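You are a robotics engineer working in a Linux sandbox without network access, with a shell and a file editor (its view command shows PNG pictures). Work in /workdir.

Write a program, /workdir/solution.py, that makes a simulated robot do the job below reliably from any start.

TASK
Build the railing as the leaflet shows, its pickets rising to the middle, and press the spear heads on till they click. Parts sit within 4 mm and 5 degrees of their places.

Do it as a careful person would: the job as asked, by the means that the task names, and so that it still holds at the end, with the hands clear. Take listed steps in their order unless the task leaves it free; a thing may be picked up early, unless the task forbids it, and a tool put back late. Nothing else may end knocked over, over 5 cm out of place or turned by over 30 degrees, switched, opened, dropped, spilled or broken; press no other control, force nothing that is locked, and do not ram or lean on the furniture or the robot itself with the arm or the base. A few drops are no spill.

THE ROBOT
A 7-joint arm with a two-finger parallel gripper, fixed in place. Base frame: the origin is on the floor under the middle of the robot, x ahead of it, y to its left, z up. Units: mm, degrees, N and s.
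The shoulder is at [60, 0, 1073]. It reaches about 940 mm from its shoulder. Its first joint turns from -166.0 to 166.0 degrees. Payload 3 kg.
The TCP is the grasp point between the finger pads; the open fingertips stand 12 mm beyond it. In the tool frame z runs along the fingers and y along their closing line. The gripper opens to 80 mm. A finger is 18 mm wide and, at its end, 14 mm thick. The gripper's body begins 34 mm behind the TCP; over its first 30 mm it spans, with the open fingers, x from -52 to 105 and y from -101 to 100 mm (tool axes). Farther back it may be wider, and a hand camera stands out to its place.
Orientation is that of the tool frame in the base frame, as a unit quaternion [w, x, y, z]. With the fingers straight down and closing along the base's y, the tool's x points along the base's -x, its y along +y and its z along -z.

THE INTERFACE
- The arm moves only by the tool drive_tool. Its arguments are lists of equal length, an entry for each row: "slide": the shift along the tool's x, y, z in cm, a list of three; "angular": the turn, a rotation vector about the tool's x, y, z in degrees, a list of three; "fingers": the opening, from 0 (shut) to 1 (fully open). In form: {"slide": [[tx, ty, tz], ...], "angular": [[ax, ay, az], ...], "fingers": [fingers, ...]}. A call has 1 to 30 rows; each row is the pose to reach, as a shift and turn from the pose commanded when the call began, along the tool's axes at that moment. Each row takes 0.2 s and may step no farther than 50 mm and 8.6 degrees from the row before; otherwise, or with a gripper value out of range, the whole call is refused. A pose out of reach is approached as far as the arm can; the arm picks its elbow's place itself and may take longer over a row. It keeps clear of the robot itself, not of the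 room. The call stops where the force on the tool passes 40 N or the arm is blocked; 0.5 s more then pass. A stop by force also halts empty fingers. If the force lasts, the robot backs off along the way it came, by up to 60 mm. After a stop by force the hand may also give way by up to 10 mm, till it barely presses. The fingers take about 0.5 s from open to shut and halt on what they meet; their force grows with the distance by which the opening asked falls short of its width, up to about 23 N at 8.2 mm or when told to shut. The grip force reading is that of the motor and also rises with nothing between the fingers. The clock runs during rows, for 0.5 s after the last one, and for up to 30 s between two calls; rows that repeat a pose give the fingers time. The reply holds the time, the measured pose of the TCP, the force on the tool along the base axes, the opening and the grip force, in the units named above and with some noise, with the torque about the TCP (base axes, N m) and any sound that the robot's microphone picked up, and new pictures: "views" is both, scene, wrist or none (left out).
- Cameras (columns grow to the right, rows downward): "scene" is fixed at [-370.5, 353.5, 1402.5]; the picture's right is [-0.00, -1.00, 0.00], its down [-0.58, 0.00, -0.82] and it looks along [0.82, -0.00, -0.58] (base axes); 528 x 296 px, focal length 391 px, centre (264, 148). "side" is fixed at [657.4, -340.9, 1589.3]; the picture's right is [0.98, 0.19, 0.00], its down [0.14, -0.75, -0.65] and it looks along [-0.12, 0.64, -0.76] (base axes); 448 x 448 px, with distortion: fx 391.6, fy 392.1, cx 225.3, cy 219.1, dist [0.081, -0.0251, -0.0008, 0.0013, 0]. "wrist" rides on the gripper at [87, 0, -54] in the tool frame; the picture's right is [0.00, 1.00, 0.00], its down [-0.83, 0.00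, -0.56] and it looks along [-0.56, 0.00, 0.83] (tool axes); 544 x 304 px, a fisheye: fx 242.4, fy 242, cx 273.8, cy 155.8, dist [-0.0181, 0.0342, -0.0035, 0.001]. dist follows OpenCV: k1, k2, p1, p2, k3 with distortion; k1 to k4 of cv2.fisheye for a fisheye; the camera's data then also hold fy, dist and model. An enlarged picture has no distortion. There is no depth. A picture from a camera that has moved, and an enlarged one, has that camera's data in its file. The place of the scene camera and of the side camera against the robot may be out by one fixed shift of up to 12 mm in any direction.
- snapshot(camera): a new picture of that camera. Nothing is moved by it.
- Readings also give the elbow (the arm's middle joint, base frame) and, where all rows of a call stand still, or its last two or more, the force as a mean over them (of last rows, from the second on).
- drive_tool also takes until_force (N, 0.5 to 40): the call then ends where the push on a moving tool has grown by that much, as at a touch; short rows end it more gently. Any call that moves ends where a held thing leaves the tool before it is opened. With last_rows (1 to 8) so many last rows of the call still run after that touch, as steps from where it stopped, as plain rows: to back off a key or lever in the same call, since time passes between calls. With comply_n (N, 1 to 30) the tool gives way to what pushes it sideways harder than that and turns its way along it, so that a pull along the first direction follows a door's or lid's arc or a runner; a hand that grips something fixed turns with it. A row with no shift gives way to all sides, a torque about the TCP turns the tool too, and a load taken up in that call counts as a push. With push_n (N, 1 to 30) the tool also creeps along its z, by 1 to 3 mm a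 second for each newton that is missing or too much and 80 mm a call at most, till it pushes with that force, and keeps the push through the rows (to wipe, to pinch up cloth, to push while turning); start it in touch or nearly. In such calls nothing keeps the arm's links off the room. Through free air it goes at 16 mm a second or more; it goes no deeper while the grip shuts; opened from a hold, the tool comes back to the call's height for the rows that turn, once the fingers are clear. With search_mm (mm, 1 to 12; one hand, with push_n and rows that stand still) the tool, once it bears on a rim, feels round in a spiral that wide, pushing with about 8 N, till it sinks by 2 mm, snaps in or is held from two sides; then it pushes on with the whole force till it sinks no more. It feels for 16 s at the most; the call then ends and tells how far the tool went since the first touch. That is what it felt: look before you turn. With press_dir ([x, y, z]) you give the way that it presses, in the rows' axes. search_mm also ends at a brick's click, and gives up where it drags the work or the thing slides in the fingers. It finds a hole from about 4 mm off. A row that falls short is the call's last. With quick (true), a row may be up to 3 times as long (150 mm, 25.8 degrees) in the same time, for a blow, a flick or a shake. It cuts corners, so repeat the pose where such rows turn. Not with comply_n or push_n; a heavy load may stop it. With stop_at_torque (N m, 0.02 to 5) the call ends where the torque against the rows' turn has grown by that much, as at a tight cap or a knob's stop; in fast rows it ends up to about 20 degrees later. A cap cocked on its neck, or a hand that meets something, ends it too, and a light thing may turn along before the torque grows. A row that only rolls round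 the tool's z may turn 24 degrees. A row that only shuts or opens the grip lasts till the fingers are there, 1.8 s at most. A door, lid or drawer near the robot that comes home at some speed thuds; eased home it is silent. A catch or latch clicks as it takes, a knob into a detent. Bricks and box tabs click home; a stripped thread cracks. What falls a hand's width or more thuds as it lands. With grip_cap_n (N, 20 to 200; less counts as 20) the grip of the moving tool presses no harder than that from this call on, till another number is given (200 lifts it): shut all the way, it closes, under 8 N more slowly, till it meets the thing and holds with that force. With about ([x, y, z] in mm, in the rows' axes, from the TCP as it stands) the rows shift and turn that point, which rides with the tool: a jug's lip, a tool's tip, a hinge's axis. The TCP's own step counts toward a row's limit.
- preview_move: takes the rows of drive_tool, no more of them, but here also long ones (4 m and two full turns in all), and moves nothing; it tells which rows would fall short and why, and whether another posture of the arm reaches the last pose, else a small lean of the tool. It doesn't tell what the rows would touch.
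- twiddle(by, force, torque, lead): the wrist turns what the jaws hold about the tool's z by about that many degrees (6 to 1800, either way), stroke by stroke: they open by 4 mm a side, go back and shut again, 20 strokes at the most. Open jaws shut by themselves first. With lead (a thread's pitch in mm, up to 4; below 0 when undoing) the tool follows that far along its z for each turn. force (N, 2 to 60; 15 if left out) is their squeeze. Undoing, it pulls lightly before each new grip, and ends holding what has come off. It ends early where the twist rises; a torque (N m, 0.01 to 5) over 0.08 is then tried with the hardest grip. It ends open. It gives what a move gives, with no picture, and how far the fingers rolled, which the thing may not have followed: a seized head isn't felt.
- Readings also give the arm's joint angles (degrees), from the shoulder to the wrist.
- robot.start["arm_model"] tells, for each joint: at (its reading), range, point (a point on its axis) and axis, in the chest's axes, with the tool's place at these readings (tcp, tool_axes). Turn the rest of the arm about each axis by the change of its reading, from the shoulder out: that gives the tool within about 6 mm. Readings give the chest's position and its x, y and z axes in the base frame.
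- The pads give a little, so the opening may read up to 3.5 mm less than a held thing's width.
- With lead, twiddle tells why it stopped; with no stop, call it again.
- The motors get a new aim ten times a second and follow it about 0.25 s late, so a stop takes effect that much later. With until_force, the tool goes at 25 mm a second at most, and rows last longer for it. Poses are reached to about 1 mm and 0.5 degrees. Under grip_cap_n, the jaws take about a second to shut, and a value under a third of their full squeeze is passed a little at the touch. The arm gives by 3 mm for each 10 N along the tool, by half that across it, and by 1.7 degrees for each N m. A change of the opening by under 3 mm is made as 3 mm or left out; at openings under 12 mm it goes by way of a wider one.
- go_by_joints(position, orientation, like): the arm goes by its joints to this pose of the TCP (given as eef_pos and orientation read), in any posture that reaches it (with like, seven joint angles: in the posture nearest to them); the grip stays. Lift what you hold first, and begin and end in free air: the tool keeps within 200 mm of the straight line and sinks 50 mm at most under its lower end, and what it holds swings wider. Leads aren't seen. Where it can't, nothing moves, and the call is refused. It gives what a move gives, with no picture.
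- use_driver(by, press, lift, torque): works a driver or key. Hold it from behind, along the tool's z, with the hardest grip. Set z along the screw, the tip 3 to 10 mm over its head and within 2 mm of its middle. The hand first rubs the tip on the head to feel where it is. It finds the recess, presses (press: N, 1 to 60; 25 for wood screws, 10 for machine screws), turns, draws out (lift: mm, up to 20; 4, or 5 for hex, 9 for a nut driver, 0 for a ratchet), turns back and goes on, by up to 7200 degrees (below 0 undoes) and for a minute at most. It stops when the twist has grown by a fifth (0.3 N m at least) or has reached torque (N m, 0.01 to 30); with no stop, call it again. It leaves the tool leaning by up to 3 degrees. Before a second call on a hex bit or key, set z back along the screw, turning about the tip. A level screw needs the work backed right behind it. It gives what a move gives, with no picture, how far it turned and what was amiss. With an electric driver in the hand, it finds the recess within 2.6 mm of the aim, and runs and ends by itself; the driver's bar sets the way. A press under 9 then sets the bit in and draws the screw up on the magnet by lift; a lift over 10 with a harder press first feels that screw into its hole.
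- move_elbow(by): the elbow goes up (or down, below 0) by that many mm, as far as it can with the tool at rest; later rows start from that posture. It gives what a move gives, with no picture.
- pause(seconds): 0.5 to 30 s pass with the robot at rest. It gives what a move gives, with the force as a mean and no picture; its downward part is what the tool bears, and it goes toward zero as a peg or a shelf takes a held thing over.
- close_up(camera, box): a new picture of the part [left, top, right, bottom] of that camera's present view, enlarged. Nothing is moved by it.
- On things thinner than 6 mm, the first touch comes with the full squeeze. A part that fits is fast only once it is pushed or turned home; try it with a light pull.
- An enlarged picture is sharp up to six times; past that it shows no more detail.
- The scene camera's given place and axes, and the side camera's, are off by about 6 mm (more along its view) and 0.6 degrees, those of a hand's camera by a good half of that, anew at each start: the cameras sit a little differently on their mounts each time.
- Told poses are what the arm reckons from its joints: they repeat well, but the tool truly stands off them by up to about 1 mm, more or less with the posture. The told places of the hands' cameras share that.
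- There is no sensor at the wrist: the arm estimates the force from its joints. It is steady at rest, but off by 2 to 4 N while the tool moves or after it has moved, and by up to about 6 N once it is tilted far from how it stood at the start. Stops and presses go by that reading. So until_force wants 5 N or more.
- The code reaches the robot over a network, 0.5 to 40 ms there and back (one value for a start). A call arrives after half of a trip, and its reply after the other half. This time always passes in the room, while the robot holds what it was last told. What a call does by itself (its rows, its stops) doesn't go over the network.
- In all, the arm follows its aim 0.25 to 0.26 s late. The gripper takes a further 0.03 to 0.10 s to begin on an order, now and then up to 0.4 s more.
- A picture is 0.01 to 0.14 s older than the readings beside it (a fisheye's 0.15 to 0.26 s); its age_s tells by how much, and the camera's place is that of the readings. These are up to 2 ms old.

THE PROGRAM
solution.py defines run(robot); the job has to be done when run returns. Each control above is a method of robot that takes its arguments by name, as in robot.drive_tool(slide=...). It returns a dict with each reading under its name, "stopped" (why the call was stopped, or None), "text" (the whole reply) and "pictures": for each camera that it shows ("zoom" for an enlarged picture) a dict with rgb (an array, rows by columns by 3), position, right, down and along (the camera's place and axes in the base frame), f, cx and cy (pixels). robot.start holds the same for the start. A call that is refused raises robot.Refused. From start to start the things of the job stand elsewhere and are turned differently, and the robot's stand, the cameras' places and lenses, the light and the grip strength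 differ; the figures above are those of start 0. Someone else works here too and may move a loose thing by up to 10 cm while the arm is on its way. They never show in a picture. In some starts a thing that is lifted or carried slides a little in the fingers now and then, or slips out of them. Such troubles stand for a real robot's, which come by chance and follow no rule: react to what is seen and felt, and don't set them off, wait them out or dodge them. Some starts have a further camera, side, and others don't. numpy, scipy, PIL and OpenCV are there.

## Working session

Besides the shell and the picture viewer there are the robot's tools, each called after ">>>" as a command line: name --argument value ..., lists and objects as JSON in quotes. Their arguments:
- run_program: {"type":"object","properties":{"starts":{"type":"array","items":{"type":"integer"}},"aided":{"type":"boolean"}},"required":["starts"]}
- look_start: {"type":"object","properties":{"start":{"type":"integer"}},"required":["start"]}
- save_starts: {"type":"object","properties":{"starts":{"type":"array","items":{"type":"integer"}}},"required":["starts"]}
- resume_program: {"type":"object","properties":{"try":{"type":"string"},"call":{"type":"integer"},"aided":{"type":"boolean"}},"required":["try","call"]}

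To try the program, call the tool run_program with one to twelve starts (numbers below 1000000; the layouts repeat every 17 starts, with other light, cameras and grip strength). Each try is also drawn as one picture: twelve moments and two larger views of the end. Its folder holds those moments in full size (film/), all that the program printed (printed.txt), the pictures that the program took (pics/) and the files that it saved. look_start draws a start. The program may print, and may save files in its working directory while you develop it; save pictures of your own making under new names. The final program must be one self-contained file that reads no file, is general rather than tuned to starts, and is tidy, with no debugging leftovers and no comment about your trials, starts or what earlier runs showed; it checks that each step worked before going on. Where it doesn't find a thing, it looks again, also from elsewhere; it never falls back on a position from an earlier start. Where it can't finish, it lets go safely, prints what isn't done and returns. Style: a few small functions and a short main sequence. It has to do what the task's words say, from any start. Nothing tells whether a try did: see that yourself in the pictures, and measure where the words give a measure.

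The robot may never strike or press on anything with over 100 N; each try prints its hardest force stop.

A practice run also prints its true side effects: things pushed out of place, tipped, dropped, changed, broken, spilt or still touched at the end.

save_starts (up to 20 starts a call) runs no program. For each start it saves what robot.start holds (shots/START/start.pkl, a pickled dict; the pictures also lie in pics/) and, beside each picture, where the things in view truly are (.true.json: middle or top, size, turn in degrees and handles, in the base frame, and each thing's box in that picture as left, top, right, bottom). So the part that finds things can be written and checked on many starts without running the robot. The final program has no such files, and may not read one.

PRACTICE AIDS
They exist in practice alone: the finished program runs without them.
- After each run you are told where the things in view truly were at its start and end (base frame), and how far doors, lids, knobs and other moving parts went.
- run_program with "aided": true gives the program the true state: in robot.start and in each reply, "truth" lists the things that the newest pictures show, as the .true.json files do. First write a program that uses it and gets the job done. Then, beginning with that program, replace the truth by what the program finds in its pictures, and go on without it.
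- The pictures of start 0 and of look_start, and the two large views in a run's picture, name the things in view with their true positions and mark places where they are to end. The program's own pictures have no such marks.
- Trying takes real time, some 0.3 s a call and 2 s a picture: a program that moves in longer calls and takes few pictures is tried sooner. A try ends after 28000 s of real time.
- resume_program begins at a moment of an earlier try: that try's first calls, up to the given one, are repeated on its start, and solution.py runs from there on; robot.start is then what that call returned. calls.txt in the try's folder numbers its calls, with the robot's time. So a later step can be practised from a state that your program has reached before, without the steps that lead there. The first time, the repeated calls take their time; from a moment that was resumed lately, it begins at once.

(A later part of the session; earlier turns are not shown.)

View /workdir/tmp/a.png

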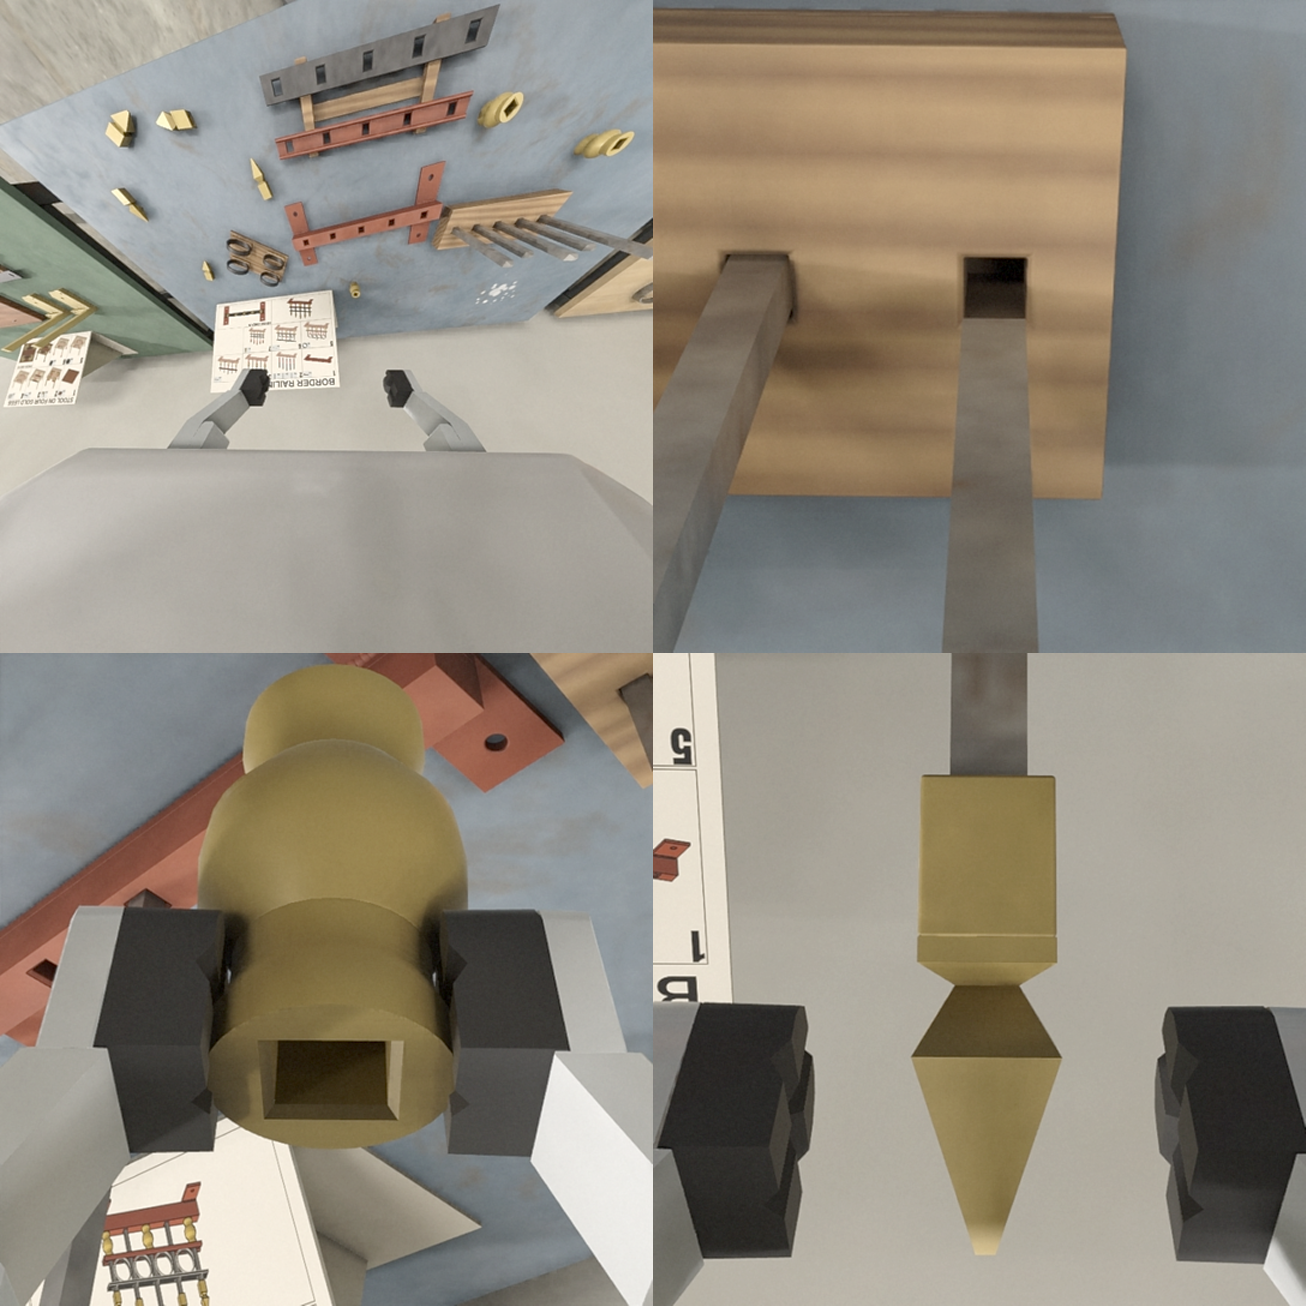

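```bash
cd /workdir && ls -la . src tools exp && cat src/00_head.py src/10_shape.py src/20_parts.py
```

```text
.:
total 52
drwxr-xr-x 10 agent agent 4096 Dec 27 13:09 .
drwxr-xr-x 22 root  root  4096 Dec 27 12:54 ..
drwxr-xr-x  2 agent agent 4096 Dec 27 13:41 exp
drwxr-xr-x  2 agent agent 4096 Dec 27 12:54 pics
drwxr-xr-x 26 agent agent 4096 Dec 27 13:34 runs
drwxr-xr-x 24 agent agent 4096 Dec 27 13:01 shots
-rw-r--r--  1 agent agent 9660 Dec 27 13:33 solution.py
drwxr-xr-x  2 agent agent 4096 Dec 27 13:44 src
drwxr-xr-x  3 agent agent 4096 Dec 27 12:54 start0
drwxr-xr-x  2 agent agent 4096 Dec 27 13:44 tmp
drwxr-xr-x  2 agent agent 4096 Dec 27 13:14 tools

exp:
total 64
drwxr-xr-x  2 agent agent 4096 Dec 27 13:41 .
drwxr-xr-x 10 agent agent 4096 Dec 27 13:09 ..
-rw-r--r--  1 agent agent 3355 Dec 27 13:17 arm.py
-rw-r--r--  1 agent agent 3491 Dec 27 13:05 base.py
-rw-r--r--  1 agent agent 1282 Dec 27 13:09 calib0.py
-rw-r--r--  1 agent agent 1900 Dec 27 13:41 col.py
-rw-r--r--  1 agent agent 2309 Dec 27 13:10 d1.py
-rw-r--r--  1 agent agent 1983 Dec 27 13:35 d2.py
-rw-r--r--  1 agent agent  804 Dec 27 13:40 d3.py
-rw-r--r--  1 agent agent  630 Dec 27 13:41 data.py
-rw-r--r--  1 agent agent 2205 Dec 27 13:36 dims.py
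-rw-r--r--  1 agent agent 2229 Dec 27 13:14 e2.py
-rw-r--r--  1 agent agent 2956 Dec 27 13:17 e3.py
-rw-r--r--  1 agent agent 1609 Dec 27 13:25 e4.py
-rw-r--r--  1 agent agent  689 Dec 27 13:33 e5.py
-rw-r--r--  1 agent agent 1238 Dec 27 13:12 map.py

src:
total 40
drwxr-xr-x  2 agent agent  4096 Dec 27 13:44 .
drwxr-xr-x 10 agent agent  4096 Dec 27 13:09 ..
-rw-r--r--  1 agent agent  1746 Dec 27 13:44 00_head.py
-rw-r--r--  1 agent agent  3387 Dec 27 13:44 10_shape.py
-rw-r--r--  1 agent agent  3429 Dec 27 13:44 20_parts.py
-rw-r--r--  1 agent agent 13061 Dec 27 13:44 30_vision.py
-rw-r--r--  1 agent agent  3915 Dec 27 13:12 40_chain.py

tools:
total 32
drwxr-xr-x  2 agent agent 4096 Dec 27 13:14 .
drwxr-xr-x 10 agent agent 4096 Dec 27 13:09 ..
-rw-r--r--  1 agent agent  639 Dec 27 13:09 dev.py
-rw-r--r--  1 agent agent  593 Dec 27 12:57 mont.py
-rw-r--r--  1 agent agent  999 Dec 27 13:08 ortho.py
-rw-r--r--  1 agent agent  367 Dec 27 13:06 showlog.py
-rw-r--r--  1 agent agent  305 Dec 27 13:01 truth.py
-rw-r--r--  1 agent agent   95 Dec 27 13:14 xb.sh
"""Builds the border railing of the leaflet.

Every part is known by its shape. Its pose is measured by fitting that shape to the edges in the
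wrist camera's pictures: before it is picked, while it is held over its place, and once it is left
there. Grips are chosen from many by reach and by room for the arm. Units are mm, degrees and N.
"""
import itertools
from collections import namedtuple
from functools import cache, cached_property

import cv2
import numpy as np
from scipy.spatial import ConvexHull
from scipy.spatial.transform import Rotation


# ---------------------------------------------------------------- poses

def pose(turn=np.eye(3), place=(0, 0, 0)):
    T = np.eye(4)
    T[:3, :3], T[:3, 3] = turn, place
    return T


def shift(x=0.0, y=0.0, z=0.0):
    return pose(place=(x, y, z))


def spin(axis, degrees):
    c, s = np.cos(np.radians(degrees)), np.sin(np.radians(degrees))
    i, j = {"x": (1, 2), "y": (2, 0), "z": (0, 1)}[axis]
    T = np.eye(4)
    T[i, i], T[i, j], T[j, i], T[j, j] = c, -s, s, c
    return T


def nudge(v):
    """The pose of a shift v[:3] and a rotation vector v[3:]."""
    return pose(cv2.Rodrigues(np.radians(np.asarray(v[3:], float)))[0], v[:3])


def apart(A, B):
    """The nudge that takes A to B, in A's axes."""
    D = inverse(A) @ B
    return np.r_[D[:3, 3], Rotation.from_matrix(D[:3, :3]).as_rotvec(degrees=True)]


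def inverse(T):
    return pose(T[:3, :3].T, -T[:3, :3].T @ T[:3, 3])


def carry(T, points):
    return np.asarray(points, float) @ T[:3, :3].T + T[:3, 3]


def heading(v):
    return np.degrees(np.arctan2(v[1], v[0]))


def wrap(angle, period=360):
    return (angle + period / 2) % period - period / 2


def length(v):
    return np.linalg.norm(v, axis=-1)


# ---------------------------------------------------------------- shapes

def box(x0, x1, y0, y1, z0, z1):
    return np.array(list(itertools.product((x0, x1), (y0, y1), (z0, z1))), float)


def square(width, z, x=0.0):
    return np.array([(x + i * width / 2, j * width / 2, z) for i, j in ((1, 1), (-1, 1), (-1, -1), (1, -1))])


def circle(width, z, x=0.0, y=0.0, corners=32):
    a = np.arange(corners) * 2 * np.pi / corners
    return np.c_[x + width / 2 * np.cos(a), y + width / 2 * np.sin(a), np.full(corners, z)]


def stack(section, *levels):
    return np.vstack([section(width, z) for width, z in levels])


class Shape:
    """A thing made of convex solids, with outlines (corners, facing along z) drawn on it.

    points lie on its edges, core inside it (outside a bore along z) and halo round it.
    """

    def __init__(self, solids, outlines=(), step=2.0, bore=0.0):
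        self.solids, self.corners, self.step, self.planes, edges = solids, np.vstack(solids), step, [], []
        for corners in solids:
            hull = ConvexHull(corners)
            self.planes.append(np.unique(hull.equations.round(4), axis=0))
            for i, (face, neighbours) in enumerate(zip(hull.simplices, hull.neighbors)):
                for k, j in enumerate(neighbours):
                    if j > i and hull.equations[i, :3] @ hull.equations[j, :3] < 0.9999:
                        edges.append((*corners[np.delete(face, k)], *hull.equations[[i, j], :3]))
        for corners, facing in outlines:
            edges += [(a, b, (0, 0, facing), (0, 0, 0)) for a, b in zip(corners, np.roll(corners, 1, 0))]
        rows = []
        for a, b, one, other in edges:
            count = max(1, round(length(b - a) / step))
            rows += [(a + (b - a) * (k + 0.5) / count, (b - a) / length(b - a), one, other) for k in range(count)]
        self.points, self.ways, self.one, self.other = np.array(rows, float).transpose(1, 0, 2)
        self.sharp = np.sum(self.one * self.other, 1) < 0.9
        self.low, self.high = self.corners.min(0), self.corners.max(0)
        self.middle = (self.low + self.high) / 2
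        cloud = np.random.default_rng(0).uniform(self.low - 8 * step, self.high + 8 * step, (20000, 3))
        depth = np.maximum(self.gap(cloud), bore / 2 - length(cloud[:, :2]))
        self.core, self.halo = cloud[depth < -0.4 * step], cloud[(depth > 3 * step) & (depth < 7 * step)]
        self.skin = np.vstack([thinned(np.vstack([self.corners, self.points]), 2.5 * step), thinned(self.core, 6 * step)])

    def hides(self, eye, points):
        """Which of the points lie behind this thing, seen from the eye."""
        hidden = np.zeros(len(points), bool)
        for planes in self.planes:
            out = planes[:, :3] @ eye + planes[:, 3] + 0.15
            rate = (points - eye) @ planes[:, :3].T
            cross = -out / np.where(abs(rate) < 1e-9, 1e-9, rate)
            enter = np.where(rate < 0, cross, 0).max(1)
            hidden |= np.maximum(enter, 0) < np.where(rate >= 0, cross, 1).min(1).clip(max=1)
        return hidden

    def gap(self, points):
        """How far each point lies outside this thing, at the least."""
        return np.min([(points @ planes[:, :3].T + planes[:, 3]).max(-1) for planes in self.planes], 0)


def thinned(points, cell):
    return points[np.unique(np.floor(points / cell), axis=0, return_index=True)[1]]


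# ---------------------------------------------------------------- the parts

PITCH, SEAT, BEAM = 64, 12, 38        # bottom rail: holes apart, their floor, its top
HOLES = [PITCH * k for k in range(-2, 3)]
UPRIGHT, LYING, FLIPPED = np.eye(4), spin("y", 90), spin("x", 180)
QUARTERS = [spin("z", a) for a in (0, 90, 180, 270)]


class Kind:
    """A sort of thing: how it looks, how it can rest on the table and which turns leave it the same."""

    def __init__(self, name, shape, colour, rests, turns=QUARTERS[::2]):
        self.name, self.shape, self.colour, self.rests, self.turns = name, shape, colour, rests, np.array(turns)


def picket(name, size):
    shape = Shape([stack(square, (10, 0), (10, size - 7), (4, size))])
    return Kind(name, shape, "iron", [shift(z=5), shift(z=5) @ LYING], QUARTERS)


def holes(width, z, facing=1):
    return [(square(width, z, x), facing) for x in HOLES]


def flange(side):
    return np.vstack([box(-150, 150, 7.2 * side, 12 * side, 4.7, 8.2),
                      box(-148.5, 148.5, 8.7 * side, 10.5 * side, 9.7, 9.7)])


BASE = Kind("bottom rail", Shape(
    [box(-160, 160, -13, 13, 6, BEAM), box(120, 160, -70, 70, 0, 6), box(-160, -120, -70, 70, 0, 6)],
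    holes(14.3, BEAM) + [(circle(9, 6, x, y, 12), 1) for x in (-140, 140) for y in (-52, 52)]), "red", [UPRIGHT])
SHORT, MEDIUM, LONG = picket("short picket", 170), picket("medium picket", 190), picket("long picket", 210)
COLLAR = Kind("collar", Shape(
    [stack(circle, (24.2, 25 * s), (24.2, 20 * s), (19.5, 14 * s)) for s in (1, -1)]
    + [stack(circle, (19.5, -14), (27.5, -8), (30, -3.5), (30, 3.5), (27.5, 8), (19.5, 14))],
    [(square(13.2, 25 * s), s) for s in (1, -1)], 1.5),
    "brass", [shift(z=25), shift(z=15) @ LYING], [q @ f for f in (UPRIGHT, FLIPPED) for q in QUARTERS])
CHANNEL = Kind("channel rail", Shape(
    [box(-150, 150, -12, 12, 0, 4.7), flange(1), flange(-1)], holes(14.2, 4.7) + holes(12, 0, -1)),
    "red", [shift(z=14), UPRIGHT])
RING = Kind("ring", Shape(
    [stack(circle, (51, -5.9), (51, 5.9))], [(circle(45, 5.9 * s), s) for s in (1, -1)], 1.5, bore=45),
    "iron", [shift(z=33.5) @ spin("x", 90), shift(z=6)],
    [spin("z", a) @ f for f in (UPRIGHT, FLIPPED) for a in range(0, 360, 10)])
FLAT = Kind("flat rail", Shape([box(-150, 150, -12, 12, -2.5, 2.5)], holes(13.7, 2.5) + holes(13.7, -2.5, -1)),
            "iron", [shift(z=16.5), shift(z=2.5)], [q @ f for f in (UPRIGHT, FLIPPED) for q in QUARTERS[::2]])
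SPEAR = Kind("spear head", Shape(
    [stack(square, (16.7, 0), (16.7, 20)), stack(square, (17.1, 20), (17.1, 23), (8, 26)),
     stack(square, (8, 26), (18, 34), (2.4, 58))], [(square(13, 0), -1)], 1.0),
    "brass", [shift(z=8.4) @ spin("y", 89), UPRIGHT], QUARTERS)

LEAFLET = Kind("leaflet", Shape([np.array([(x, y, z) for x in (-210, 210) for y, z in ((0, 0), (126, 269), (190, 0))])],
                                step=6.0), "paper", [UPRIGHT], [UPRIGHT])
STAND = Kind("picket stand", Shape([box(-105, 105, -40, 40, 0, 35)], step=3.0), "wood", [UPRIGHT])
CRADLES = Kind("ring stand", Shape(
    [box(-72, 72, -45, 45, 0, 8)] + [box(x - 23, x + 23, y + 6.7 * s, y + 10.7 * s, 8, 14)
                                     for x in (-42, 42) for y in (-28, 28) for s in (1, -1)]), "wood", [UPRIGHT])
TRESTLE = Kind("trestle", Shape([box(x - 7.5, x + 7.5, -47, 47, 0, 14) for x in (-90, 90)] + [box(-90, 90, -8, 8, 0, 10)]),
               "wood", [UPRIGHT])
```

```bash
cd /workdir && cat src/30_vision.py src/40_chain.py
```

```text
# ---------------------------------------------------------------- fitting shapes to pictures

# log(R/G), log(B/G) and log(G) against the table top's own, and how widely each scatters
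COLOURS = {"table": ((0.0, 0.0, -0.1), (0.045, 0.045, 0.4)), "red": ((0.66, -0.29, -0.55), (0.11, 0.07, 0.45)),
           "brass": ((0.22, -0.58, 0.15), (0.045, 0.11, 0.5)), "wood": ((0.32, -0.41, 0.0), (0.045, 0.06, 0.35)),
           "iron": ((0.15, -0.14, -0.65), (0.06, 0.07, 0.4)), "paper": ((0.15, -0.2, 0.75), (0.07, 0.09, 0.25))}


def tints(rgb):
    r, g, b = np.log(cv2.GaussianBlur(rgb.astype(np.float32), (0, 0), 1.0) + 4).transpose(2, 0, 1)
    return np.dstack([r - g, b - g, g])


class View:
    """An undistorted picture, with the told pose of its camera and the hand that hides part of it."""

    def __init__(self, picture, hand):
        axes = Rotation.from_matrix(np.array([picture[k] for k in ("right", "down", "along")]).T)
        self.told = self.eye = pose(axes.as_matrix(), picture["position"])
        self.f, self.centre = picture["f"], np.array([picture["cx"], picture["cy"]]) - 0.5
        self.rgb, self.hand, self.table_tint = picture["rgb"], hand, None
        self.size = np.array(self.rgb.shape[1::-1])
        self.lab = cv2.cvtColor(self.rgb.astype(np.float32) / 255, cv2.COLOR_RGB2Lab) * np.float32([1, 1.5, 1.5])

    @cached_property
    def colours(self):
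        """For each colour, how likely each pixel is to be of it."""
        tint = tints(self.rgb) - self.table_tint
        odds = {name: np.exp(-0.5 * np.sum(((tint - mean) / spread) ** 2, 2)) for name, (mean, spread) in COLOURS.items()}
        total = sum(odds.values()) + 0.003
        return {name: np.float32(odd / total) for name, odd in odds.items()}

    def project(self, points):
        """Pixels of points given in the camera's axes."""
        return points[..., :2] / np.maximum(points[..., 2:], 1) * self.f + self.centre

    def pixels(self, T, points):
        return self.project(carry(inverse(self.eye) @ T, points))

    def holds(self, pixels, margin=4):
        return np.all((pixels > margin) & (pixels < self.size - margin), -1)

    def sample(self, image, pixels):
        column, row = np.moveaxis(np.clip(pixels.round(), 0, self.size - 1).astype(int), -1, 0)
        return image[row, column]

    def open_to(self, T, points, others):
        """Which of the points are in the picture and behind nothing."""
        shown = self.holds(self.pixels(T, points))
        shown[shown] = unhidden(self.eye[:3, 3], carry(T, points[shown]), [*others, self.hand])
        return shown

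    def edges_of(self, shape, T, others=()):
        """The points on the shape's edges that this view shows, and the edges' directions there."""
        ray = carry(inverse(T), self.eye[:3, 3]) - shape.points
        ray /= length(ray)[:, None]
        one, other = np.sum(ray * shape.one, 1), np.sum(ray * shape.other, 1)
        shown = np.where(shape.sharp, np.maximum(one, other) > 0.02, one * other < 0)
        shown &= abs(np.sum(ray * shape.ways, 1)) < 0.97
        shown[shown] = self.open_to(T, shape.points[shown], [(shape, T), *others])
        return shape.points[shown], shape.ways[shown]

    def lines(self, C, points, ways):
        """Pixels and unit normals of edge points; C takes the points to the camera's axes."""
        pixels = self.project(carry(C, points))
        along = self.project(carry(C, points + 0.1 * ways)) - pixels
        return pixels, along[:, ::-1] * (1, -1) / length(along)[:, None]

    def nearest_edge(self, pixels, normals, reach):
        """How far along each normal the likeliest edge lies, and how clear it is (0 to 1)."""
        step = max(0.5, reach / 8)
        across = np.arange(-24, 25) * step
        along = np.array([-3, -1.5, 0, 1.5, 3])[:, None, None] * (normals[:, ::-1] * (1, -1))[:, None, None]
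        grid = np.float32(pixels[:, None, None] + across[:, None] * normals[:, None, None] + along)
        grid = grid.reshape(len(pixels), -1, 2)
        colours = cv2.remap(self.lab, grid, None, cv2.INTER_LINEAR, borderMode=cv2.BORDER_REPLICATE)
        colours = colours.reshape(len(pixels), 5, -1, 3).mean(1)
        colours = cv2.GaussianBlur(colours, (7, 1), max(0.8, 0.9 / step))
        strength = length(np.gradient(colours, axis=1)) / min(step, 1)
        clear = strength / (strength + 1.0)
        peak = (strength >= np.roll(strength, 1, 1)) & (strength > np.roll(strength, -1, 1))
        best = (peak * clear ** 2 * np.exp(-0.5 * (across / reach) ** 2))[:, 1:-1].argmax(1) + 1
        a, b, c = (strength[np.arange(len(best)), best + k] for k in (-1, 0, 1))
        offset = across[best] + step * np.clip(0.5 * (a - c) / np.minimum(a - 2 * b + c, -1e-6), -1, 1)
        return offset, b ** 2 / (b ** 2 + 0.8 ** 2)

    def grain(self, blur):
        """Per pixel, the cosine and sine of twice the direction across the edge there."""
        smooth = cv2.GaussianBlur(self.lab, (0, 0), 1.2)
        gy, gx = np.gradient(smooth, axis=(0, 1))
        xx, yy, xy = (gx * gx).sum(2), (gy * gy).sum(2), (gx * gy).sum(2)
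        return cv2.GaussianBlur(np.dstack([xx - yy, 2 * xy]) / (xx + yy + 0.7)[..., None], (0, 0), blur)

    def outside(self, things):
        """A mask of the pixels that show none of the things, nor the hand."""
        mask = np.ones(self.rgb.shape[:2], np.float32)
        for shape, T in [*things, self.hand]:
            for solid in shape.solids:
                corners = carry(inverse(self.eye) @ T, solid)
                if corners[:, 2].min() > 10:
                    cv2.fillConvexPoly(mask, cv2.convexHull(self.project(corners).round().astype(np.int32)), 0)
        return cv2.erode(mask, np.ones((5, 5)))

    def flattened(self, image, origin, cell, size):
        """The image as it lies on a level square of cells, the first of them at origin."""
        C = inverse(self.eye) @ shift(*origin)
        lens = np.array([[self.f, 0, self.centre[0]], [0, self.f, self.centre[1]], [0, 0, 1]])
        warp = lens @ (C[:3, [0, 1, 3]] * (cell, cell, 1))
        return cv2.warpPerspective(image, warp, (size, size), flags=cv2.INTER_LINEAR | cv2.WARP_INVERSE_MAP)


def unhidden(eye, points, things):
    """Which of the points can be seen from the eye past the things (shape, pose)."""
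    shown = np.ones(len(points), bool)
    for shape, T in things:
        origin, ends = carry(inverse(T), eye), carry(inverse(T), points)
        near = shown & np.all((np.minimum(ends, origin) < shape.high) & (np.maximum(ends, origin) > shape.low), 1)
        if near.any():
            shown[near] = ~shape.hides(origin, ends[near])
    return shown


def settle(pairs, cameras, spread, reaches):
    """Finds the numbers x that lay edge points on the pictures' edges.

    pairs holds (view, points, ways); cameras(x) gives, for each pair, the pose of its points in the
    camera; spread is how far each number is likely to be from 0. Returns x and the share of the
    points that then lie on an edge.
    """
    x, spread = np.zeros(len(spread)), np.asarray(spread, float)
    for reach in reaches:
        here = cameras(x)
        moved = [cameras(x + 0.01 * e) for e in np.eye(len(x))]
        slopes, misses, clears, reach_px = [], [], [], []
        for i, (view, points, ways) in enumerate(pairs):
            pixels, normals = view.lines(here[i], points, ways)
            reach_px.append(np.full(len(points), max(1.0, reach * view.f / carry(here[i], points)[:, 2].mean())))
            miss, clear = view.nearest_edge(pixels, normals, reach_px[-1][0])
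            slopes.append(np.array([np.sum((view.project(carry(m[i], points)) - pixels) * normals, 1) / 0.01
                                    for m in moved]).T)
            misses.append(miss)
            clears.append(clear)
        slope, miss, clear, reach_px = map(np.concatenate, (slopes, misses, clears, reach_px))
        change = np.zeros(len(x))
        for _ in range(5):
            rest = (miss - slope @ change) / reach_px
            weight = clear / (1 + 2 * rest ** 2) ** 2 / (2 * reach_px) ** 2
            change = np.linalg.solve(slope.T @ (slope * weight[:, None]) + np.diag(spread ** -2),
                                     slope.T @ (weight * miss) - x / spread ** 2)
        x += change
    return x, np.mean(clear * (abs(rest) < 1))


def shown_edges(views, shape, T, others):
    pairs = [(view, *view.edges_of(shape, T, others)) for view in views]
    return [pair for pair in pairs if len(pair[1]) > 8]


def fit(views, kind, T, frame, spread, others, reach=1.5):
    """The pose near T whose edges fit the views, and how well they and its colour do (0 to 1).

    spread is how far T may be off, as a nudge in the axes of frame.
    """
    support, own = 0.0, inverse(frame) @ T
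    for reaches in (np.geomspace(reach, 1, 2 + int(reach)), (0.7, 0.5, 0.4, 0.4)):
        pairs = shown_edges(views, kind.shape, frame @ own, others)
        if not pairs:
            return T, 0.0
        eyes = [inverse(view.eye) @ frame for view, _, _ in pairs]
        x, support = settle(pairs, lambda x: eyes @ (nudge(x) @ own), spread, reaches)
        own = nudge(x) @ own
    T, core = frame @ own, kind.shape.core[:200]
    colour = np.concatenate([view.sample(view.colours[kind.colour], view.pixels(T, core[view.open_to(T, core, others)]))
                             for view in views])
    return T, support * min(1.0, (colour.sum() + 1) / (len(colour) + 3) / 0.5)


def search(views, kind, T, frame, span, others):
    """Like fit, for a thing that may be off by as much as span."""
    radius = length(carry(inverse(frame) @ T, kind.shape.corners)).max()
    strides = np.array([2.0] * 3 + [np.degrees(3 / radius)] * 3)
    steps = [np.arange(-n, n + 1) * stride for n, stride in zip(span // strides, strides)]
    shifts = np.array(list(itertools.product(*steps[:3]))) @ frame[:3, :3].T
    grains = {view: view.grain(0.7 * view.f / length(view.eye[:3, 3] - T[:3, 3])) for view in views}
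    found = []
    for turn in itertools.product(*steps[3:]):
        U = frame @ nudge((0, 0, 0, *turn)) @ inverse(frame) @ T
        score, count = np.zeros(len(shifts)), 20
        for view, points, ways in shown_edges(views, kind.shape, U, others):
            C = inverse(view.eye) @ U
            nx, ny = view.lines(C, points, ways)[1].T
            pixels = view.project(carry(C, points) + (shifts @ view.eye[:3, :3])[:, None])
            score += np.sum(view.sample(grains[view], pixels) * np.c_[nx * nx - ny * ny, 2 * nx * ny], (1, 2))
            count += len(points)
        found.append((score.max() / count, shift(*shifts[score.argmax()]) @ U))
    starts = [T] + [U for _, U in sorted(found, key=lambda entry: -entry[0])[:3]]
    return max((fit(views, kind, U, frame, np.minimum(span, 3), others) for U in starts), key=lambda entry: entry[1])


def level(T, kind):
    """The level frame at the middle of a thing."""
    return shift(*carry(T, kind.shape.middle))


def colour_map(views, pictures, origin, cell, size):
    """The views' common word on a level square; pictures hold (value x weight, weight) for each."""
    total = sum(view.flattened(picture, origin, cell, size) for view, picture in zip(views, pictures))
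    return total[..., 0] / (total[..., 1] + 0.3)


def spot(views, kind, rest, centre, radius, known, allowed):
    """Poses, best first, in which a thing resting so would fill a patch of its colour.

    It is looked for within radius of centre, where allowed(points), outside the known things.
    """
    shape, cell = kind.shape, 2 * max(kind.shape.step, 2)
    core, halo = (points[points[:, 2] > 1][:70] for points in (carry(rest, shape.core), carry(rest, shape.halo)))
    probes, weights = np.vstack([core, halo]), [1 / len(core)] * len(core) + [-0.8 / len(halo)] * len(halo)
    size, pad = int(2 * radius / cell), int(length(probes[:, :2]).max() / cell) + 2
    corner = centre - (radius, radius, 0)
    pictures = [np.dstack([view.colours[kind.colour], np.ones(view.size[::-1], np.float32)]) * view.outside(known)[..., None]
                for view in views]
    layers = {k: colour_map(views, pictures, corner + np.array([-pad, -pad, k]) * cell, cell, size + 2 * pad)
              for k in set(np.round(probes[:, 2] / cell))}
    best, yaws = np.zeros((size, size), np.float32), np.zeros((size, size))
    for yaw in np.arange(0, 360, np.degrees(1.5 / pad)):
        score = np.zeros_like(best)
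        for (i, j, k), weight in zip(np.round(carry(spin("z", yaw), probes) / cell).astype(int), weights):
            score += weight * layers[k][pad + j:pad + j + size, pad + i:pad + i + size]
        yaws[score > best] = yaw
        best = np.maximum(best, score)
    rows, columns = np.nonzero((best > 0.2) & (best == cv2.dilate(best, np.ones((7, 7)))))
    places = corner + np.c_[columns, rows, 0 * rows] * cell
    found = [(best[j, i], shift(*place) @ spin("z", yaws[j, i]) @ rest)
             for j, i, place, ok in zip(rows, columns, places, allowed(places)) if ok]
    return sorted(found, key=lambda entry: -entry[0])


# ---------------------------------------------------------------- kinematics

class Chain:
    """The arm's kinematics, for many postures at once."""

    def __init__(self, start):
        model = start["arm_model"]
        chest = pose(np.array(start["chest axes"]).T, start["chest position"])
        self.at = np.array(model["at"])
        self.low, self.high = np.array(model["range"]).T
        self.points = carry(chest, model["point"])
        self.axes = np.array(model["axis"]) @ chest[:3, :3].T
        self.axes /= length(self.axes)[:, None]
        self.tool = chest @ pose(Rotation.from_matrix(np.array(model["tool_axes"]).T).as_matrix(), model["tcp"])
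        self.shoulder = self.points[0]

    def links(self, q):
        """How each link has moved from the model's posture."""
        angle = np.radians(q - self.at)
        moved, T = [], np.eye(4)
        for i, (axis, point) in enumerate(zip(self.axes, self.points)):
            K = np.zeros((4, 4))
            K[:3, :3], K[:3, 3] = np.cross(np.eye(3), axis), np.cross(point, axis)
            a = angle[:, i, None, None]
            T = T @ (np.eye(4) + np.sin(a) * K + (1 - np.cos(a)) * (K @ K))
            moved.append(T)
        return np.stack(moved, 1)

    def tools(self, q):
        return self.links(q)[:, -1] @ self.tool

    def leeway(self, q):
        """The degrees left to the nearest joint limit."""
        return np.minimum(q - self.low, self.high - q).min(-1)

    def strain(self, q):
        """The awkwardness of postures (joints near their ends, elbow aside), and its gradient."""
        low, high = np.exp((self.low - q) / 12), np.exp((q - self.high) / 12)
        aside = q * np.array([0, 0, 1, 0, 0.1, 0, 0]) / 90 ** 2 * 0.3
        return (low + high + aside * q).sum(-1), (high - low) / 12 + 2 * aside

    def solve(self, goals, q, rounds=45, ease=1500.0):
        """Postures that reach the goal poses, found from the postures q, and which of them do."""
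        q = np.array(q, float)
        for k in range(rounds):
            links = self.links(q)
            tool = links[:, -1] @ self.tool
            axes = np.einsum("njab,jb->nja", links[..., :3, :3], self.axes)
            points = np.einsum("njab,jb->nja", links[..., :3, :3], self.points) + links[..., :3, 3]
            J = np.radians(np.concatenate([np.cross(axes, tool[:, None, :3, 3] - points), 200 * axes], 2))
            turn = Rotation.from_matrix(goals[:, :3, :3] @ tool[:, :3, :3].transpose(0, 2, 1)).as_rotvec()
            miss = np.c_[goals[:, :3, 3] - tool[:, :3, 3], 200 * turn]
            drift = -self.strain(q)[1] * ease * (k < rounds - 8)
            drift /= np.maximum(1, abs(drift).max(1, keepdims=True) / 4)
            damping = (0.002 + 0.003 * length(miss))[:, None, None] * np.eye(6)
            wanted = miss - np.einsum("nja,nj->na", J, drift)
            step = drift + (J @ np.linalg.solve(J.transpose(0, 2, 1) @ J + damping, wanted[..., None]))[..., 0]
            q = np.clip(q + step / np.maximum(1, abs(step).max(1, keepdims=True) / 20), self.low + 1, self.high - 1)
        return q, length(miss) < 0.5

    def seeds(self, goals):
        """For each goal, postures to search from: the wrist straight, or turned to either side."""
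        bearing = heading((goals[:, :3, 3] - self.shoulder).T)
        found = []
        for swing, elbow, twist in ((0, 0, 0), (-20, 25, 100), (20, -25, -100)):
            q = np.tile([0.0, 20, elbow, 110, twist, 50, 0], (len(goals), 1))
            q[:, 0] = bearing + swing
            off = self.tools(q)[:, :3, :3].transpose(0, 2, 1) @ goals[:, :3, :3]
            roll = np.degrees(np.arctan2(off[:, 1, 0] - off[:, 0, 1], off[:, 0, 0] + off[:, 1, 1]))
            middle = (self.low[6] + self.high[6]) / 2
            q[:, 6] = np.clip(middle + wrap(roll - middle), self.low[6] + 10, self.high[6] - 10)
            found.append(q)
        return np.stack(found, 1)
```

```bash
cd /workdir && cat tools/dev.py exp/data.py exp/arm.py tools/showlog.py tools/xb.sh tools/mont.py; cat exp/e5.py
```

```text
import glob,pickle,sys
sys.path.insert(0,'/workdir/tools')
from mont import mont
for _f in sorted(glob.glob('/workdir/src/*.py')): exec(compile(open(_f).read(),_f,'exec'))
np.set_printoptions(precision=2,suppress=True,linewidth=200)
def draw(view,items,others=(),gam=.75,im=None):
    if im is None: im=(255*(view.rgb[...,::-1]/255.)**gam).astype('u1').copy()
    for k,(s,T) in enumerate(items):
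        p,w=view.edges_of(s,T,others)
        for u in view.project(carry(inverse(view.eye)@T,p)):
            cv2.circle(im,(int(round(u[0]*16)),int(round(u[1]*16))),8,[(0,255,0),(255,255,0),(255,0,255)][k%3],-1,cv2.LINE_AA,4)
    return im
exec(open('/workdir/tools/dev.py').read())
import time
def rundir(n): return f'/workdir/runs/{"009" if n<29 else "010"}_start{n}'
def survey(n):
    L=pickle.load(open(rundir(n)+'/log.pkl','rb')); return L
NAMES={'bottom rail':BASE,'short picket':SHORT,'medium picket':MEDIUM,'long picket':LONG,'cast collar':COLLAR,'channel rail':CHANNEL,'flat rail':FLAT,'iron ring':RING,'spear head':SPEAR}
def true_things(tr):
    out=[]
    for t in tr:
        k=NAMES[t['name']]; R=spin('z',t['yaw']+(180 if k is SPEAR else 0))@k.rests[0]; R[:3,3]=0
        T=shift(*t['centre'])@R@shift(*-k.shape.middle); out.append((k,T))
    return out
import pickle
np.set_printoptions(precision=2,suppress=True,linewidth=200)
DOWN=pose(np.diag([-1.,1,-1]))
def hand(p,az,tilt=0,roll=0): return shift(*p)@spin('z',az)@spin('y',-tilt)@DOWN@spin('z',roll)
def look(P,d,az,tilt=0,roll=0):
    T=hand((0,0,0),az,tilt,roll); T[:3,3]=np.array(P)-T[:3,:3]@(np.array([87,0,-54])+d*np.array([-.563,0,.8265])); return T
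def meas(r):
    w,x,y,z=r['orientation']; return pose(Rotation.from_quat([x,y,z,w]).as_matrix(),r['eef_pos'])
SKIP=('clock','eef_pos','orientation','force','torque','finger_gap','finger_force','joint angles','elbow','chest position','chest axes',"joints allow a turn about the tool's z of")
class XArm:
    def __init__(s,robot):
        s.robot=robot; s.r=robot.start; s.cmd=meas(s.r); s.f=min(1,s.r['finger_gap']/80) if s.r['finger_force']<8 else 0; s.log=[]; s.loud=False; s.ch=Chain(pickle.loads(START0)) if 'arm_model' not in robot.start else Chain(robot.start)
    def say(s,tag):
        M=meas(s.r); r=s.r
        print(tag,'t',r['clock'],'p',M[:3,3],'err',apart(s.cmd,M),'F',r['force'],'Tq',r['torque'],'gap',r['finger_gap'],r['finger_force'],r['stopped'] or '', *[l for l in r['text'].split('\n') if l.split(':')[0] not in SKIP])
    def go(s,T):
        G=T[None]; S=np.vstack([s.ch.seeds(G)[0],[s.r['joint angles']]]); q,ok=s.ch.solve(np.repeat(G,4,0),S)
        c=np.where(ok,s.ch.strain(q)[0]+1e-3*abs(q-s.r['joint angles']).max(1),99); q=q[c.argmin()]
        x,y,z,w=Rotation.from_matrix(T[:3,:3]).as_quat()
        s.r=s.robot.go_by_joints(position=T[:3,3].tolist(),orientation=[w,x,y,z],like=q.tolist()); s.cmd=T
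        s.say('go') if s.loud else 0
    def move(s,*Ts,f=None,step=45,hold=0,tag='mv',**kw):
        if f is not None: s.f=f
        path=[];A=s.cmd
        for B in Ts or [A]:
            d=apart(A,B); n=int(max(1,np.ceil(max(length(d[:3])/step,length(d[3:])/8))))
            path+=[A@nudge(d*k/n) for k in range(1,n+1)]; A=B
        path+=[A]*hold
        while path:
            part,path=path[:30],path[30:]
            rel=np.array([apart(s.cmd,T) for T in part])
            s.r=s.robot.drive_tool(slide=(rel[:,:3]/10).tolist(),angular=rel[:,3:].tolist(),fingers=[s.f]*len(rel),views='none',**kw)
            s.cmd=part[-1]; s.say(tag) if s.loud or tag!='mv' or s.r['stopped'] or 'heard' in s.r or 'out of reach' in s.r['text'] else 0
            if s.r['stopped'] or 'out of reach' in s.r['text']: s.cmd=meas(s.r); print('STOP'); break
        return s.r
    def up(s,dz,**kw): return s.move(shift(0,0,dz)@s.cmd,**kw)
    def zoom(s,P,z,tag='',cam='wrist'):
        c=s.robot.start['pictures'].get(cam) if cam!='wrist' else None
        if cam=='wrist':
            d=carry(inverse(meas(s.r)),P)-[87,0,-54]; d=np.array([[0,1,0],[-.8265,0,-.563],[-.563,0,.8265]])@d
            rr=np.hypot(d[0],d[1])+1e-9; u=d[:2]/rr*np.arctan2(rr,d[2])*242+[273.8,155.8]; h,w=304,544
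        else:
            d=np.array([c['right'],c['down'],c['along']])@(np.array(P)-c['position']); u=d[:2]/d[2]*c['f']+[c['cx'],c['cy']]; h,w=c['rgb'].shape[:2]
        k=w/z/2; kh=k if cam=='wrist' else h/z/2; b=[max(0,u[0]-k),max(0,u[1]-kh),min(w,u[0]+k),min(h,u[1]+kh)]
        r=s.robot.close_up(camera=cam,box=[int(v) for v in b]); p=r['pictures']['zoom']; s.log.append((tag,meas(s.r),p,r.get('truth'))); s.save(); return p
    def save(s): pickle.dump(s.log,open('log.pkl','wb'))
import sys,pickle,cv2,numpy as np
sys.path.insert(0,'/workdir/tools')
from mont import mont
L=pickle.load(open(sys.argv[1]+'/log.pkl','rb'))
idx=eval(sys.argv[2]); ims=[]
for i in idx:
    im=L[i][2]['rgb'][...,::-1].copy(); cv2.putText(im,f'{i} {L[i][0]}',(5,20),0,.6,(0,255,255),1); ims.append(im)
mont(ims,'/workdir/tmp/a.png',int(sys.argv[3]),float(sys.argv[4]))
cat /workdir/src/00*.py /workdir/src/40_chain.py /workdir/exp/arm.py $1 > /workdir/solution.py
import sys, cv2, numpy as np
def mont(files, out, cols=3, scale=1.0):
    ims=[cv2.imread(f) if isinstance(f,str) else f for f in files]
    ims=[cv2.resize(i,None,fx=scale,fy=scale,interpolation=cv2.INTER_CUBIC) for i in ims]
    h=max(i.shape[0] for i in ims); w=max(i.shape[1] for i in ims)
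    rows=(len(ims)+cols-1)//cols
    M=np.zeros((rows*h,cols*w,3),np.uint8)
    for k,i in enumerate(ims):
        M[k//cols*h:k//cols*h+i.shape[0],k%cols*w:k%cols*w+i.shape[1]]=i
    cv2.imwrite(out,M)
if __name__=='__main__':
    mont(sys.argv[4:],sys.argv[1],int(sys.argv[2]),float(sys.argv[3]))
def run(robot):
    a=XArm(robot); p=robot.start['pictures']['scene']
    c=np.array(p['position'])+np.array(p['along'])*(740-p['position'][2])/p['along'][2]; az0=heading(c-[60,0,0])
    def shot(tag,box=[149,0,399,250]):
        r=robot.close_up(camera='wrist',box=box); a.log.append((tag,meas(a.r),r['pictures']['zoom'],r.get('truth')))
    def at(r,az,z): return [60+r*np.cos(np.radians(az)),r*np.sin(np.radians(az)),z]
    a.move(f=0,hold=2); a.move(shift(0,0,1200-a.cmd[2,3])@a.cmd,f=1)
    for d in (-36,-18,0,18,36):
        a.go(hand(at(420,az0+d,1220),az0+d)); shot('near')
    for d in (28,9,-9,-28):
        a.go(hand(at(640,az0+d,1230),az0+d,38,180)); shot('far')
    a.save()
```

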